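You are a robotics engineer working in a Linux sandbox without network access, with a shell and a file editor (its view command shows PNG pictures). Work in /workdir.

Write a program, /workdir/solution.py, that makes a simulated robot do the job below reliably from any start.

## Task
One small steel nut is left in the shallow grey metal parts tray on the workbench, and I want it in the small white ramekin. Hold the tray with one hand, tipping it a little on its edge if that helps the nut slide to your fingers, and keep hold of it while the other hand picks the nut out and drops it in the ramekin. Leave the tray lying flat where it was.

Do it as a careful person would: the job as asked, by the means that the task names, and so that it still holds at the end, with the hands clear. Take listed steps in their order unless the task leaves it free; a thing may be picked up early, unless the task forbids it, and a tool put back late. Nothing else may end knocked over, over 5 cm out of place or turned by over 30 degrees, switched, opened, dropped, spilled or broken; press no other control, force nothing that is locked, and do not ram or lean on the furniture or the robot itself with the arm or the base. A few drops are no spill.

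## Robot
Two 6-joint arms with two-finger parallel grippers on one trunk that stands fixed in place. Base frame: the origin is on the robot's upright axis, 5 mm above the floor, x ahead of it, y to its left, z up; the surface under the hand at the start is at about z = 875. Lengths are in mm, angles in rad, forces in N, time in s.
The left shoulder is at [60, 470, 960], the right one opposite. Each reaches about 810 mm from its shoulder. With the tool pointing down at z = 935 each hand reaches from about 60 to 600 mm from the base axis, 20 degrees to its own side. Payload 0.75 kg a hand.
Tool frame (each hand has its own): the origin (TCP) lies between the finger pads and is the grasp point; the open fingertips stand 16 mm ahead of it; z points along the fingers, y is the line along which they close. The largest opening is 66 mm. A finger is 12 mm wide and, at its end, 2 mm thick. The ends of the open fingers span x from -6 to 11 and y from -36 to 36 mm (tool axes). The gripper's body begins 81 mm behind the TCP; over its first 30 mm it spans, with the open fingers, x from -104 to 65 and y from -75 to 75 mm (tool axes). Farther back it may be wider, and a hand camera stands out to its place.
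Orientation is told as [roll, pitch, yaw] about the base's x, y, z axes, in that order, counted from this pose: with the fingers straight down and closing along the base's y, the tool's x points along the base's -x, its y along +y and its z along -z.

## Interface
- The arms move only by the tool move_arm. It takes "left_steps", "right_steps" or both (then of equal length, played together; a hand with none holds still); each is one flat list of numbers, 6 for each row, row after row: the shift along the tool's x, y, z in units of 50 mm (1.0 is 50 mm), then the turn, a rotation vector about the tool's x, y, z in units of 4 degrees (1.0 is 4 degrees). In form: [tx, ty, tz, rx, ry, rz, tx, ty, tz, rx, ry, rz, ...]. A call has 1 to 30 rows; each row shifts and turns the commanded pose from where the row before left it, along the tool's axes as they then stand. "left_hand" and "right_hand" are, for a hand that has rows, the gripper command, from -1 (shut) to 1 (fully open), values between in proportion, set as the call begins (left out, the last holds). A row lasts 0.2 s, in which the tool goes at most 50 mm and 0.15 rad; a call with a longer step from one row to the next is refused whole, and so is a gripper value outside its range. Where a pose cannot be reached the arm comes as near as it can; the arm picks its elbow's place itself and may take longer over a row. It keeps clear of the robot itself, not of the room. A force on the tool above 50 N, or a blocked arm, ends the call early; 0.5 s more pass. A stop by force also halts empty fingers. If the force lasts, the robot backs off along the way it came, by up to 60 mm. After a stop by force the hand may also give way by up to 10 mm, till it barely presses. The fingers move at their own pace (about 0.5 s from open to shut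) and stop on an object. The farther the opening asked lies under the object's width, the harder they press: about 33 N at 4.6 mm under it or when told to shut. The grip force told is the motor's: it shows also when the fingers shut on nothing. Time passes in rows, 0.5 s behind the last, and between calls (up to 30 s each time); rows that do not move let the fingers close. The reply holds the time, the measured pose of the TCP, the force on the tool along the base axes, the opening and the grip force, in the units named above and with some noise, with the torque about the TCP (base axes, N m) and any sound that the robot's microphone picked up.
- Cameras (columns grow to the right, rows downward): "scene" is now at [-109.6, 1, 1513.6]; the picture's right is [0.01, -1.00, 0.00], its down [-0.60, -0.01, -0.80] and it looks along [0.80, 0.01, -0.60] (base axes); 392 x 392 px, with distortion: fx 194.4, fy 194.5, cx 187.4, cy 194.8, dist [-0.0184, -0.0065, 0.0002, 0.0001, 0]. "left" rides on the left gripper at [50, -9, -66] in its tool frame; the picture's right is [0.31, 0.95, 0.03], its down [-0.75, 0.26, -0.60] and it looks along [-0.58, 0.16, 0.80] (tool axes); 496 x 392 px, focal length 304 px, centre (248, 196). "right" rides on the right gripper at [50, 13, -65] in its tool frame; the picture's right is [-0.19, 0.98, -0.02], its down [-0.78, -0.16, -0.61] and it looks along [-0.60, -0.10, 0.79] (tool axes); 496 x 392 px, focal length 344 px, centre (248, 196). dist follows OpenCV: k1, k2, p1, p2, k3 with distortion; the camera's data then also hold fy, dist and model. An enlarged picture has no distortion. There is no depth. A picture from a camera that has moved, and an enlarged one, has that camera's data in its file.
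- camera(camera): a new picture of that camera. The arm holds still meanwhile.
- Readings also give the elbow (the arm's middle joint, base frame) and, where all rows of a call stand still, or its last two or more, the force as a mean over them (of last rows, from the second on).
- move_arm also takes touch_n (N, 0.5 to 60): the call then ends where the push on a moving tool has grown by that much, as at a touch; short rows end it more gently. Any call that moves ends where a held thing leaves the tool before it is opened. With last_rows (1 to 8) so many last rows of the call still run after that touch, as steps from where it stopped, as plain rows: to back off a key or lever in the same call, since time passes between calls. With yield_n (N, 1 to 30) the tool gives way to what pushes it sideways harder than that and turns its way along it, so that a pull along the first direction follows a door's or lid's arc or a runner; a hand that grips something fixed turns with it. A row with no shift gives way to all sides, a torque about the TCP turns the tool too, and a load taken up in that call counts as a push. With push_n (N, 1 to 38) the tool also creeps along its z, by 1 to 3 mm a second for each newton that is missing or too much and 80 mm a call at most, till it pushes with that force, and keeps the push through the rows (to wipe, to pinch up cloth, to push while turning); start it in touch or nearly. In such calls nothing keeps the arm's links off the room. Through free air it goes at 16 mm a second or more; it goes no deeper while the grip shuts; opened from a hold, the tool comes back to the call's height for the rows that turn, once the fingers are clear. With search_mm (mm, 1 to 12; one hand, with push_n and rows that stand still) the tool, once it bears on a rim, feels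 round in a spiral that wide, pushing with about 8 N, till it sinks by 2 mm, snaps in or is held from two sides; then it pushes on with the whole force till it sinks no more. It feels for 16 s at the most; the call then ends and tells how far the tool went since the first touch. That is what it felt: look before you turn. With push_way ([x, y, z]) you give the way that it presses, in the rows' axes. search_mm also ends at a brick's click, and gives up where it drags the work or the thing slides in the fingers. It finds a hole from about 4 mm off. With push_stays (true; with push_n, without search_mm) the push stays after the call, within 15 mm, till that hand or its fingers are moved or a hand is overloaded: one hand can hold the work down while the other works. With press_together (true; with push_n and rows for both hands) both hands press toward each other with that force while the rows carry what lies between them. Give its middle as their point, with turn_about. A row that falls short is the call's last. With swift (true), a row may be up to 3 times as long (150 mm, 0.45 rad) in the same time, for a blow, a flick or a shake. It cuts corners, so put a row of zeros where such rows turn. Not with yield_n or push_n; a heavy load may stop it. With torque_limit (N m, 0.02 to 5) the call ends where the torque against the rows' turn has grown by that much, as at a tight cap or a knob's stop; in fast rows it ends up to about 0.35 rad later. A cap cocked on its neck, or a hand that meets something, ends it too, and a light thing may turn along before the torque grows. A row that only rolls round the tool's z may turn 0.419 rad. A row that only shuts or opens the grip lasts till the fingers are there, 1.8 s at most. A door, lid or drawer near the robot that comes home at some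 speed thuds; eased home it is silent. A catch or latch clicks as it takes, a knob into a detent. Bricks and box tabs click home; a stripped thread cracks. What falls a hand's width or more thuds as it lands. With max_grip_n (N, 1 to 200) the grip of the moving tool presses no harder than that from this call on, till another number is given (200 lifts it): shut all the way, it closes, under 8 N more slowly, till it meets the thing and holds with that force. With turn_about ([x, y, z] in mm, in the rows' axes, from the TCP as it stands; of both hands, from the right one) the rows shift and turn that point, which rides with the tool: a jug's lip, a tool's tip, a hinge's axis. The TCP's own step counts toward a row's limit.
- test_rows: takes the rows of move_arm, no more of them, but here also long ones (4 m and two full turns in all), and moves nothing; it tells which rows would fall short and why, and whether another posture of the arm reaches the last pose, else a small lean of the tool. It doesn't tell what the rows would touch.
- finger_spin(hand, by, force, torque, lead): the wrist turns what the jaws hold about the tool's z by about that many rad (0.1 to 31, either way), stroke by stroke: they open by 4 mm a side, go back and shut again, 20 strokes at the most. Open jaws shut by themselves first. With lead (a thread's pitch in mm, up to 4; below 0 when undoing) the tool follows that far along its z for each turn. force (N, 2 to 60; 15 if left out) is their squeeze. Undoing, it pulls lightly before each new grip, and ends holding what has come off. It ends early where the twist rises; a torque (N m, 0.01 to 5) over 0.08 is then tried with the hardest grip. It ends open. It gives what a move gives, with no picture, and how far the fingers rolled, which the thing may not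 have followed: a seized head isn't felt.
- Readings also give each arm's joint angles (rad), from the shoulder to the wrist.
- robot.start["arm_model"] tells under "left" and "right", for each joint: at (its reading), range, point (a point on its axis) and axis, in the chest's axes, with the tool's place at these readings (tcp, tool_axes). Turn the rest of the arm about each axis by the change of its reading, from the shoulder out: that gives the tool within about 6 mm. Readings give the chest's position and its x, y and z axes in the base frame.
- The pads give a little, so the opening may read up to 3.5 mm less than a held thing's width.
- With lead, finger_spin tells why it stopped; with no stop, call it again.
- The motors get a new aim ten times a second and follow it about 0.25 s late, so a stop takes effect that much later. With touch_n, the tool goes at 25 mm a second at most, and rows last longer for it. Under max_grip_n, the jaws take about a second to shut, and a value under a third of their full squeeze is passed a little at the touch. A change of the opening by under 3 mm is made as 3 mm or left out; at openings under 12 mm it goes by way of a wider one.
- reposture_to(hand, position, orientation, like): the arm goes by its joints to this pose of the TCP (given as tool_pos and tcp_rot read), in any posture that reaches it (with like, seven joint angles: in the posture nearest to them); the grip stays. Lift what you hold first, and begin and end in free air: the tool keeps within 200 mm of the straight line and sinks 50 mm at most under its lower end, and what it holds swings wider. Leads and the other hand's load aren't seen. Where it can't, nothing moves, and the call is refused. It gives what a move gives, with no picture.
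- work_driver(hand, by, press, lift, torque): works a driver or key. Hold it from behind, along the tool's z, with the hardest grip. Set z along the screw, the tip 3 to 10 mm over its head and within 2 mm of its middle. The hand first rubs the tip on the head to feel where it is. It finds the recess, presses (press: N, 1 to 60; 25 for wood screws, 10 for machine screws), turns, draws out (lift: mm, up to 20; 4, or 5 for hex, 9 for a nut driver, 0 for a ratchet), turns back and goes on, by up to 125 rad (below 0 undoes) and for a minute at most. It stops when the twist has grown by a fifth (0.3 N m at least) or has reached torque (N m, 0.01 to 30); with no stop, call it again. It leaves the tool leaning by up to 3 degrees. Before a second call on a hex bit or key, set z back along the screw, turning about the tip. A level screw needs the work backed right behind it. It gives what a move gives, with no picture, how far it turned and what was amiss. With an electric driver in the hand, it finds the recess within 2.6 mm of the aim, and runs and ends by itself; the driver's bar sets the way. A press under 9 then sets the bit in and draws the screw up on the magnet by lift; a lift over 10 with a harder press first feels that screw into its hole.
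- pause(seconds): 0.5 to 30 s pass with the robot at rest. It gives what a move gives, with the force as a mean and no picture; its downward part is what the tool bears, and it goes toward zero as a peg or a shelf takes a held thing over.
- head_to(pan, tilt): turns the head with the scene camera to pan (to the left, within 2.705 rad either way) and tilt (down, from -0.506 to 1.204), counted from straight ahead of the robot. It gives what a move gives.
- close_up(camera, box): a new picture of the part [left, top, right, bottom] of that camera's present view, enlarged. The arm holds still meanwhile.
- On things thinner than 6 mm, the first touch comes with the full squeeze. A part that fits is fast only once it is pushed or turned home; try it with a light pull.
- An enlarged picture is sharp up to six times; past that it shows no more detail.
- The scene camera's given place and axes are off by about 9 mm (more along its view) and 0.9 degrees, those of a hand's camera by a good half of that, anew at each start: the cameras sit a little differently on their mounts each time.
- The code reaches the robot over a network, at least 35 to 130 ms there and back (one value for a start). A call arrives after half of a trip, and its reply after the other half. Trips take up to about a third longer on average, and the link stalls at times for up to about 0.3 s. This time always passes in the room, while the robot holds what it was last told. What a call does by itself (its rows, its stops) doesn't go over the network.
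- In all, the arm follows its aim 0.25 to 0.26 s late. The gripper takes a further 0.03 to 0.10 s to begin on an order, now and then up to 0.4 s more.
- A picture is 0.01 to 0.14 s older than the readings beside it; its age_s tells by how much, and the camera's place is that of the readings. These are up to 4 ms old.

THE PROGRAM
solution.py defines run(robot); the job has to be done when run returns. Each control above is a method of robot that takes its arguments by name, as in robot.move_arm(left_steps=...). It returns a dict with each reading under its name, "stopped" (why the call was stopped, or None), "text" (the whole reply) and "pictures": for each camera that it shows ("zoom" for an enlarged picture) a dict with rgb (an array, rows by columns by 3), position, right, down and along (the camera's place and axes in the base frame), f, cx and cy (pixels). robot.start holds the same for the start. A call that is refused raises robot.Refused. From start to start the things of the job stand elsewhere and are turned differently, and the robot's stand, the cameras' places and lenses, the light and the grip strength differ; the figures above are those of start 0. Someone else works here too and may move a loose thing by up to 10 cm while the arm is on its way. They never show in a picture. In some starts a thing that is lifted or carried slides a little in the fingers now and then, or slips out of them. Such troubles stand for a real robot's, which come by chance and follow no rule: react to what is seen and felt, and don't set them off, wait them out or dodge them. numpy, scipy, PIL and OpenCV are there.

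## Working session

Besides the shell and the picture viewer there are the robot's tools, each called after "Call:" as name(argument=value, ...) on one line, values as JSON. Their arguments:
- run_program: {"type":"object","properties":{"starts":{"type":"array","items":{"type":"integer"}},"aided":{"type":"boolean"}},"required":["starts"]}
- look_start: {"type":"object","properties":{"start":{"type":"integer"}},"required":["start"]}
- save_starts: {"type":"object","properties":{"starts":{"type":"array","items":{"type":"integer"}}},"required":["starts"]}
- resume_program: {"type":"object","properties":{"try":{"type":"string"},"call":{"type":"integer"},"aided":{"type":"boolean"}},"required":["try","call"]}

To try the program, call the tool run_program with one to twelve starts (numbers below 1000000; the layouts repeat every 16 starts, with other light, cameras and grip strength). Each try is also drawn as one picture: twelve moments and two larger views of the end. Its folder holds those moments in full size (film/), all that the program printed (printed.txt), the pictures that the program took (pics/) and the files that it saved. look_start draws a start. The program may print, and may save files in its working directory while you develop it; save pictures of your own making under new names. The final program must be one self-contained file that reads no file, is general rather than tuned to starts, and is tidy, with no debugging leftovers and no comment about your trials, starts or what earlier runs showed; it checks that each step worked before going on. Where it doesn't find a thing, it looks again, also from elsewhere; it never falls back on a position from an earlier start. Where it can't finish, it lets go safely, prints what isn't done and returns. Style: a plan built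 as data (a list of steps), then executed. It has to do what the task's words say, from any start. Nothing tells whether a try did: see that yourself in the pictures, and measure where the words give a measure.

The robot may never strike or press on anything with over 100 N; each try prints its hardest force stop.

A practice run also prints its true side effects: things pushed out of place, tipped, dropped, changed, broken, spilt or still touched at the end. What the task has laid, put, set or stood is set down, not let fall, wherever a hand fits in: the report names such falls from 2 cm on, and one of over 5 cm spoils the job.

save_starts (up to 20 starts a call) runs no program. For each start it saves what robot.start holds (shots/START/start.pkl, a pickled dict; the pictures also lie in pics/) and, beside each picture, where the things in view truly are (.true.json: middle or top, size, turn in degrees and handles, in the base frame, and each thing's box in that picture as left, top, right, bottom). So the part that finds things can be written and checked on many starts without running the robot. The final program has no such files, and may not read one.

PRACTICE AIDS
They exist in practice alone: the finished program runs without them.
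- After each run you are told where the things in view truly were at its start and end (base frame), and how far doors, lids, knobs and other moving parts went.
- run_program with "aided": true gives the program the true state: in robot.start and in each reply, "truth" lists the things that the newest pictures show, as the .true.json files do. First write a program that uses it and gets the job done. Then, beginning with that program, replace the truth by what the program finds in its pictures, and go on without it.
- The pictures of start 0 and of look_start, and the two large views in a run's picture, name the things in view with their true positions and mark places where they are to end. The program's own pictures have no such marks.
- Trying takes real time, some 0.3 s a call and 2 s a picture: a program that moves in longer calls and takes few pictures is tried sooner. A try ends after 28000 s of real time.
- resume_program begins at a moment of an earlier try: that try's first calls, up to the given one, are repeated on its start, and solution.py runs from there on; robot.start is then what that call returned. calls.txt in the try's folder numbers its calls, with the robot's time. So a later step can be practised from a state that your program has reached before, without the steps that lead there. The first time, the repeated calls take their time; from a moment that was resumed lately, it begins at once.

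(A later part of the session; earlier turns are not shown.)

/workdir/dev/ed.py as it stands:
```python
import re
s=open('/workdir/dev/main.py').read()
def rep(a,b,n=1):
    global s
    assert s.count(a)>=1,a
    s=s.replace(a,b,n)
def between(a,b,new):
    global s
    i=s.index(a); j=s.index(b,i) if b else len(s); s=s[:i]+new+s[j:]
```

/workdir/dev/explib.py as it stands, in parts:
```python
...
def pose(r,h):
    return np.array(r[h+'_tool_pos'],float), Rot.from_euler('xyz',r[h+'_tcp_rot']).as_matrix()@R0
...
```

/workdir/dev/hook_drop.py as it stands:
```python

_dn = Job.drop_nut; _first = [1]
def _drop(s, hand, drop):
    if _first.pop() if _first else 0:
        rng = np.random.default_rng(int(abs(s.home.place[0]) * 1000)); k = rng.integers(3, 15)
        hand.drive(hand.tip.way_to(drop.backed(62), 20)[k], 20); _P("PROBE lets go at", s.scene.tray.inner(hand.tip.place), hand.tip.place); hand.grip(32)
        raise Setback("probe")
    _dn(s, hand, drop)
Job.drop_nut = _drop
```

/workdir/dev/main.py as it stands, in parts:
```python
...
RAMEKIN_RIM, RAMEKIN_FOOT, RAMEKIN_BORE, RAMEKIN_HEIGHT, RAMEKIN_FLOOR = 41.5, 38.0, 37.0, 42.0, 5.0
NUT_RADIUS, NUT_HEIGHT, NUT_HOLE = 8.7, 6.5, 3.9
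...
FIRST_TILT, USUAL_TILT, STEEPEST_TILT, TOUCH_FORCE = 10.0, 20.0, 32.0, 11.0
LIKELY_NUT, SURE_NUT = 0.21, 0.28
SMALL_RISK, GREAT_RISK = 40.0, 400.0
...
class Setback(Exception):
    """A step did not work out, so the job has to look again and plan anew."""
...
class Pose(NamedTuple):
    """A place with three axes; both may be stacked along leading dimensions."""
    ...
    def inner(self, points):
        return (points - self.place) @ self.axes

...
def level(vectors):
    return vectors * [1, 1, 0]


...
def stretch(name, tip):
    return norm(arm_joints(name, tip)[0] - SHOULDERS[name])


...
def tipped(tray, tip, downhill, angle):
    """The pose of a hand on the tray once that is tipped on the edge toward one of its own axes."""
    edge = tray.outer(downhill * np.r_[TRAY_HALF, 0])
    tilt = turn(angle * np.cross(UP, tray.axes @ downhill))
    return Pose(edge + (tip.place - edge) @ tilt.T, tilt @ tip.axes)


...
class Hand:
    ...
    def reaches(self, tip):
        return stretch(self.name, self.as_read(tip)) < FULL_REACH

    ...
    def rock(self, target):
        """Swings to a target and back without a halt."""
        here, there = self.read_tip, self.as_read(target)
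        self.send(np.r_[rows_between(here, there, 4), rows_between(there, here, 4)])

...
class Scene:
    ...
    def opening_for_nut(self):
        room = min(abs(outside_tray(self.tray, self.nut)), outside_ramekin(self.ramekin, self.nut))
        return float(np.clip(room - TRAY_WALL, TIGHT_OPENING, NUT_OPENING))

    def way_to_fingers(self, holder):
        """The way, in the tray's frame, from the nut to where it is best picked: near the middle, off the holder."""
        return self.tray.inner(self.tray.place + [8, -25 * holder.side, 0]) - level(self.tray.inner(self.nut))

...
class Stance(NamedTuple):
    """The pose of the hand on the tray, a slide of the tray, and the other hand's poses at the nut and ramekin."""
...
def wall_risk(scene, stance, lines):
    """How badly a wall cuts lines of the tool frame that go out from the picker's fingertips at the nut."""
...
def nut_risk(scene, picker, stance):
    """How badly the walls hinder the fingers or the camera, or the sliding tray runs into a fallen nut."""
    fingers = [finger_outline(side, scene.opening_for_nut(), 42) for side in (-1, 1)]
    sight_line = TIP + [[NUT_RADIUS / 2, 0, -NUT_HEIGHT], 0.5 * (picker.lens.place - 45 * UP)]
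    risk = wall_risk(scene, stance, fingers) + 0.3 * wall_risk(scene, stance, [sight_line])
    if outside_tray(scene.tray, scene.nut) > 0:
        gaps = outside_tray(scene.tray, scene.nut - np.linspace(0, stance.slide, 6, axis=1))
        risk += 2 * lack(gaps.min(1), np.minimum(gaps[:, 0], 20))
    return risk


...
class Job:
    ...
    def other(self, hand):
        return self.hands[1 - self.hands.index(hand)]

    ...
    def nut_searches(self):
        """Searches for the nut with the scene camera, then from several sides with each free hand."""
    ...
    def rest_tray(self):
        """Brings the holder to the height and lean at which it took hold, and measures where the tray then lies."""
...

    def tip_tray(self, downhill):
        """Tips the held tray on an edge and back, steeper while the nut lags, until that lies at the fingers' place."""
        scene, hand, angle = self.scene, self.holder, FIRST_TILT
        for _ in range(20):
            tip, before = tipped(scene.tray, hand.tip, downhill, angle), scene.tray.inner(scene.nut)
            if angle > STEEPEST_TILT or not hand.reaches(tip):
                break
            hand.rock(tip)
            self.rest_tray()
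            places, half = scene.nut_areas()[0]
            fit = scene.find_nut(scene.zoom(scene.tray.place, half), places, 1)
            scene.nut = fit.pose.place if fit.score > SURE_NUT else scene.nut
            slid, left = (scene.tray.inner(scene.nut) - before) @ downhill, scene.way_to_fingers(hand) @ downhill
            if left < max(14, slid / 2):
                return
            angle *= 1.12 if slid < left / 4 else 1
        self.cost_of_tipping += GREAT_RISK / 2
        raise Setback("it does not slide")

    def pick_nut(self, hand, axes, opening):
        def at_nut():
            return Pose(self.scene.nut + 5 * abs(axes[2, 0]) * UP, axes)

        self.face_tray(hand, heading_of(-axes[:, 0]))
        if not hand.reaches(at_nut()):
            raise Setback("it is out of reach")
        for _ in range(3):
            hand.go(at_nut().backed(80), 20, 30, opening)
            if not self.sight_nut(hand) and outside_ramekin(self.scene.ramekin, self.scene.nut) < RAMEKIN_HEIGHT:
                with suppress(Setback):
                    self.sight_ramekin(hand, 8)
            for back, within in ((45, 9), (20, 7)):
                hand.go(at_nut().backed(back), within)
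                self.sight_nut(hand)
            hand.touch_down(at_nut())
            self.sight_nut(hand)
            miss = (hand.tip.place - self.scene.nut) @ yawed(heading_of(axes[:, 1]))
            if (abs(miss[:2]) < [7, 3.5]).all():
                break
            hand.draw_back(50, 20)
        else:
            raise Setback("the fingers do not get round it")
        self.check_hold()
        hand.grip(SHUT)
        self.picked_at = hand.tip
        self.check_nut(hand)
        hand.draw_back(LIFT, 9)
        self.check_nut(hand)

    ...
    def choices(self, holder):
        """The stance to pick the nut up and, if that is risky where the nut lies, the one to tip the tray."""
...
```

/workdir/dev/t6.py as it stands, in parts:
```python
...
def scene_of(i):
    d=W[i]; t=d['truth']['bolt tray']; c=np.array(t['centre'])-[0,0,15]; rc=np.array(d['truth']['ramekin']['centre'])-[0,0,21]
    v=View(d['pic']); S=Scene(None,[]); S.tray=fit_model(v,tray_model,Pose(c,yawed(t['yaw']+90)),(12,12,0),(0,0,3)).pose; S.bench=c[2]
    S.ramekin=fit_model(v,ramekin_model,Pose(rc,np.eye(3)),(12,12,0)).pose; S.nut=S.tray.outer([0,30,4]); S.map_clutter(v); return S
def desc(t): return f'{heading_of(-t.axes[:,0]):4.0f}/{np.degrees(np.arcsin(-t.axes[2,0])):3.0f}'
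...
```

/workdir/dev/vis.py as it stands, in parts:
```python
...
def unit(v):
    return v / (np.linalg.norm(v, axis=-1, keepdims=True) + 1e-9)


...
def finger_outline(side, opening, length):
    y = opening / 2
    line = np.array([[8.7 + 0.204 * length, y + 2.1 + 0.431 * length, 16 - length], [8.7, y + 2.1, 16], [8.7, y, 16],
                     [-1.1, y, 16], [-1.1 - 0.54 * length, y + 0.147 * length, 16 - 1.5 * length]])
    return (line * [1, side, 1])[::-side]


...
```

Call:
run_program(starts=[400,401,403,406,410,412,415], aided=true)

```text
start 400: the program ran to its end; ended at 367 s after 236 calls; force stops 0; side effects: none; picture: runs/021_start400/film.png
truly, at the start (base frame, mm): bolt tray middle [574.0, -62.0, 890.0], turned -97.0 degrees; steel nut middle [578.0, -32.0, 882.0], turned -97.0 degrees; ramekin middle [421.0, 35.0, 896.0], turned 176.0 degrees; tin of beeswax middle [396.0, -154.0, 885.0], turned -92.0 degrees; boot brush middle [393.0, -283.0, 895.0], turned -87.0 degrees; empty ginger beer can middle [419.0, 344.0, 932.0], turned -141.0 degrees; empty lemonade can middle [414.0, 441.0, 932.0], turned -72.0 degrees; rubber boot middle [361.0, -525.0, 1061.0], turned -112.0 degrees
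truly, at the end (base frame, mm): bolt tray middle [573.0, -62.0, 890.0], turned -96.0 degrees; ramekin middle [421.0, 35.0, 896.0], turned 176.0 degrees
truly, parts that move: can crusher ram slides from 0 (shut) to 122 (open) mm: -0 at the start, -0 to -0 on the way, -0 at the end; can crusher lever turns from 0 (shut) to 115 (open) degrees: -0 at the start, -0 to -0 on the way, -0 at the end
Setback: could not find the things as planned: the nut has moved.
Setback: could not drop the nut in the ramekin: probe.
Setback: the hands have no safe way to the things.
Setback: could not let the nut slide to the fingers: it does not slide.
Setback: the hands have no safe way to the things.
Setback: the hands have no safe way to the things.
Not done: the nut is not in the ramekin.

start 401: the program ran to its end; ended at 246 s after 188 calls; force stops 0; side effects: none; picture: runs/021_start401/film.png
truly, at the start (base frame, mm): bolt tray middle [530.0, 27.0, 896.0], turned -89.0 degrees; ramekin middle [424.0, 186.0, 902.0], turned -169.0 degrees; tin of beeswax middle [342.0, -88.0, 891.0], turned -91.0 degrees; empty ginger beer can middle [399.0, 359.0, 938.0], turned -66.0 degrees; boot brush middle [378.0, -239.0, 901.0], turned -49.0 degrees; empty lemonade can middle [302.0, 481.0, 938.0], turned -73.0 degrees; rubber boot middle [468.0, -454.0, 1067.0], turned -77.0 degrees; can crusher ram middle [525.0, 529.0, 1058.0], slid to -0.0 (shut 0.0, open 122.0); empty tonic can middle [356.0, 572.0, 938.0], turned -94.0 degrees; can crusher lever middle [571.0, 495.0, 1244.0], turned to -0.0 degrees (shut 0.0, open 115.0)
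truly, at the end (base frame, mm): bolt tray middle [531.0, 26.0, 896.0], turned -89.0 degrees; steel nut middle [424.0, 184.0, 889.0], turned -36.0 degrees; ramekin middle [424.0, 186.0, 902.0], turned -169.0 degrees
truly, parts that move: can crusher ram slides from 0 (shut) to 122 (open) mm: -0 at the start, -0 to -0 on the way, -0 at the end; can crusher lever turns from 0 (shut) to 115 (open) degrees: -0 at the start, -0 to -0 on the way, -0 at the end
Setback: could not pick the nut up: the nut is not where it was seen.
Setback: could not let the nut slide to the fingers: stopped in row 5 (right hand): the held thing left the tool; the commanded pose is now the measured one.
Setback: could not drop the nut in the ramekin: probe.
Done: the nut is in the ramekin and the tray lies where it was.

start 403: the program ran to its end; ended at 215 s after 173 calls; force stops 0; side effects: none; picture: runs/021_start403/film.png
truly, at the start (base frame, mm): bolt tray middle [546.0, -97.0, 896.0], turned -85.0 degrees; ramekin middle [383.0, 76.0, 902.0], turned 111.0 degrees; empty ginger beer can middle [277.0, 233.0, 939.0], turned -90.0 degrees; rubber boot middle [512.0, -570.0, 1067.0], turned -46.0 degrees; empty lemonade can middle [347.0, 331.0, 939.0], turned -128.0 degrees; can crusher ram middle [511.0, 403.0, 1059.0], slid to -0.0 (shut 0.0, open 122.0); boot brush middle [401.0, -386.0, 901.0], turned -63.0 degrees; can crusher lever middle [559.0, 372.0, 1244.0], turned to -0.0 degrees (shut 0.0, open 115.0); tin of beeswax middle [372.0, -237.0, 891.0], turned -106.0 degrees; medium jar of damson jam middle [700.0, -856.0, 1192.0], turned -70.0 degrees; empty tonic can middle [276.0, 491.0, 939.0], turned -93.0 degrees
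truly, at the end (base frame, mm): bolt tray middle [545.0, -97.0, 896.0], turned -86.0 degrees; steel nut middle [386.0, 73.0, 890.0], turned -99.0 degrees; ramekin middle [383.0, 76.0, 902.0], turned 111.0 degrees; can crusher lever middle [559.0, 372.0, 1244.0], turned to -0.0 degrees (shut 0.0, open 115.0); empty ginger beer can middle [277.0, 233.0, 939.0], turned -90.0 degrees; can crusher ram middle [511.0, 403.0, 1059.0], slid to -0.0 (shut 0.0, open 122.0)
truly, parts that move: can crusher ram slides from 0 (shut) to 122 (open) mm: -0 at the start, -0 to -0 on the way, -0 at the end; can crusher lever turns from 0 (shut) to 115 (open) degrees: -0 at the start, -0 to -0 on the way, -0 at the end
Setback: could not drop the nut in the ramekin: probe.
Done: the nut is in the ramekin and the tray lies where it was.

start 406: the program ran to its end; ended at 114 s after 98 calls; force stops 0; side effects: none; picture: runs/021_start406/film.png
truly, at the start (base frame, mm): bolt tray middle [528.0, 40.0, 899.0], turned -92.0 degrees; ramekin middle [311.0, 141.0, 905.0], turned -162.0 degrees; tin of beeswax middle [388.0, -83.0, 894.0], turned -97.0 degrees; boot brush middle [351.0, -221.0, 904.0], turned -81.0 degrees; empty ginger beer can middle [304.0, 396.0, 941.0], turned -103.0 degrees; empty lemonade can middle [307.0, 499.0, 941.0], turned -113.0 degrees; rubber boot middle [444.0, -404.0, 1070.0], turned -110.0 degrees; can crusher ram middle [548.0, 541.0, 1062.0], slid to -0.0 (shut 0.0, open 122.0); empty tonic can middle [405.0, 590.0, 941.0], turned -49.0 degrees; can crusher lever middle [593.0, 505.0, 1247.0], turned to -0.0 degrees (shut 0.0, open 115.0)
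truly, at the end (base frame, mm): bolt tray middle [529.0, 39.0, 899.0], turned -92.0 degrees; steel nut middle [315.0, 135.0, 892.0], turned -81.0 degrees; ramekin middle [311.0, 141.0, 905.0], turned -162.0 degrees
truly, parts that move: can crusher ram slides from 0 (shut) to 122 (open) mm: -0 at the start, -0 to -0 on the way, -0 at the end; can crusher lever turns from 0 (shut) to 115 (open) degrees: -0 at the start, -0 to -0 on the way, -0 at the end
Setback: could not drop the nut in the ramekin: probe.
Done: the nut is in the ramekin and the tray lies where it was.

start 410: the program ran to its end; ended at 119 s after 101 calls; force stops 0; side effects: none; picture: runs/021_start410/film.png
truly, at the start (base frame, mm): bolt tray middle [562.0, -51.0, 890.0], turned -85.0 degrees; steel nut middle [559.0, -21.0, 882.0], turned -85.0 degrees; ramekin middle [350.0, 150.0, 896.0], turned -7.0 degrees; empty ginger beer can middle [401.0, 244.0, 932.0], turned -43.0 degrees; empty lemonade can middle [353.0, 337.0, 932.0], turned -49.0 degrees; tin of beeswax middle [443.0, -215.0, 885.0], turned -107.0 degrees; boot brush middle [425.0, -326.0, 895.0], turned -94.0 degrees; can crusher ram middle [519.0, 449.0, 1052.0], slid to -0.0 (shut 0.0, open 122.0); empty tonic can middle [359.0, 524.0, 932.0], turned -68.0 degrees; can crusher lever middle [568.0, 418.0, 1238.0], turned to -0.0 degrees (shut 0.0, open 115.0)
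truly, at the end (base frame, mm): bolt tray middle [563.0, -50.0, 890.0], turned -84.0 degrees; steel nut middle [352.0, 146.0, 883.0], turned -60.0 degrees; ramekin middle [350.0, 150.0, 896.0], turned -7.0 degrees; can crusher lever middle [568.0, 418.0, 1238.0], turned to -0.0 degrees (shut 0.0, open 115.0); empty lemonade can middle [353.0, 337.0, 932.0], turned -49.0 degrees; empty ginger beer can middle [401.0, 244.0, 932.0], turned -43.0 degrees
truly, parts that move: can crusher ram slides from 0 (shut) to 122 (open) mm: -0 at the start, -0 to -0 on the way, -0 at the end; can crusher lever turns from 0 (shut) to 115 (open) degrees: -0 at the start, -0 to -0 on the way, -0 at the end
Setback: could not drop the nut in the ramekin: probe.
Done: the nut is in the ramekin and the tray lies where it was.

start 412: the program ran to its end; ended at 460 s after 334 calls; force stops 0; side effects: none; picture: runs/021_start412/film.png
truly, at the start (base frame, mm): bolt tray middle [560.0, -46.0, 901.0], turned -94.0 degrees; ramekin middle [425.0, 178.0, 907.0], turned -135.0 degrees; empty ginger beer can middle [397.0, 280.0, 944.0], turned -89.0 degrees; rubber boot middle [449.0, -499.0, 1072.0], turned -138.0 degrees; tin of baked beans middle [596.0, -817.0, 877.0], turned -79.0 degrees; tin of beeswax middle [366.0, -174.0, 896.0], turned -98.0 degrees; tin of baked beans middle [591.0, -911.0, 877.0], turned -102.0 degrees; empty lemonade can middle [417.0, 461.0, 944.0], turned -118.0 degrees; sixteen millimetre spanner middle [713.0, -587.0, 889.0], turned -117.0 degrees; tin of sweetcorn middle [698.0, -830.0, 877.0], turned -116.0 degrees
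truly, at the end (base frame, mm): bolt tray middle [561.0, -45.0, 901.0], turned -94.0 degrees; steel nut middle [426.0, 176.0, 895.0], turned -14.0 degrees; ramekin middle [425.0, 178.0, 907.0], turned -135.0 degrees
truly, parts that move: can crusher ram slides from 0 (shut) to 122 (open) mm: -0 at the start, -0 to -0 on the way, -0 at the end; can crusher lever turns from 0 (shut) to 115 (open) degrees: -0 at the start, -0 to -0 on the way, -0 at the end
Setback: could not drop the nut in the ramekin: stopped in row 4 (left hand): the held thing left the tool; the commanded pose is now the measured one.
Setback: could not let the nut slide to the fingers: it does not slide.
Setback: could not let the nut slide to the fingers: it does not slide.
Setback: could not let the nut slide to the fingers: it does not slide.
Setback: could not find the nut: the nut is not to be seen.
Done: the nut is in the ramekin and the tray lies where it was.

start 415: the program ran to its end; ended at 241 s after 141 calls; force stops 0; side effects: none; picture: runs/021_start415/film.png
truly, at the start (base frame, mm): bolt tray middle [593.0, -123.0, 891.0], turned -84.0 degrees; steel nut middle [589.0, -93.0, 883.0], turned -84.0 degrees; ramekin middle [405.0, 35.0, 897.0], turned 136.0 degrees; empty ginger beer can middle [436.0, 193.0, 933.0], turned -52.0 degrees; empty lemonade can middle [348.0, 287.0, 933.0], turned -91.0 degrees; tin of beeswax middle [422.0, -270.0, 886.0], turned -112.0 degrees; boot brush middle [492.0, -388.0, 896.0], turned -87.0 degrees; can crusher ram middle [541.0, 376.0, 1053.0], slid to -0.0 (shut 0.0, open 122.0); empty tonic can middle [356.0, 459.0, 933.0], turned -105.0 degrees; can crusher lever middle [590.0, 346.0, 1238.0],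 turned to -0.0 degrees (shut 0.0, open 115.0); rubber boot middle [501.0, -604.0, 1062.0], turned -64.0 degrees
truly, at the end (base frame, mm): bolt tray middle [591.0, -120.0, 891.0], turned -83.0 degrees; ramekin middle [405.0, 35.0, 897.0], turned 136.0 degrees; can crusher lever middle [590.0, 346.0, 1238.0], turned to -0.0 degrees (shut 0.0, open 115.0); empty lemonade can middle [348.0, 287.0, 933.0], turned -91.0 degrees; can crusher ram middle [541.0, 376.0, 1053.0], slid to -0.0 (shut 0.0, open 122.0)
truly, parts that move: can crusher ram slides from 0 (shut) to 122 (open) mm: -0 at the start, -0 to -0 on the way, -0 at the end; can crusher lever turns from 0 (shut) to 115 (open) degrees: -0 at the start, -0 to -0 on the way, -0 at the end
Setback: could not drop the nut in the ramekin: probe.
Setback: could not find the nut: the nut is not to be seen.
Setback: the hands have no safe way to the things.
Setback: the hands have no safe way to the things.
Not done: the nut is not in the ramekin.
```

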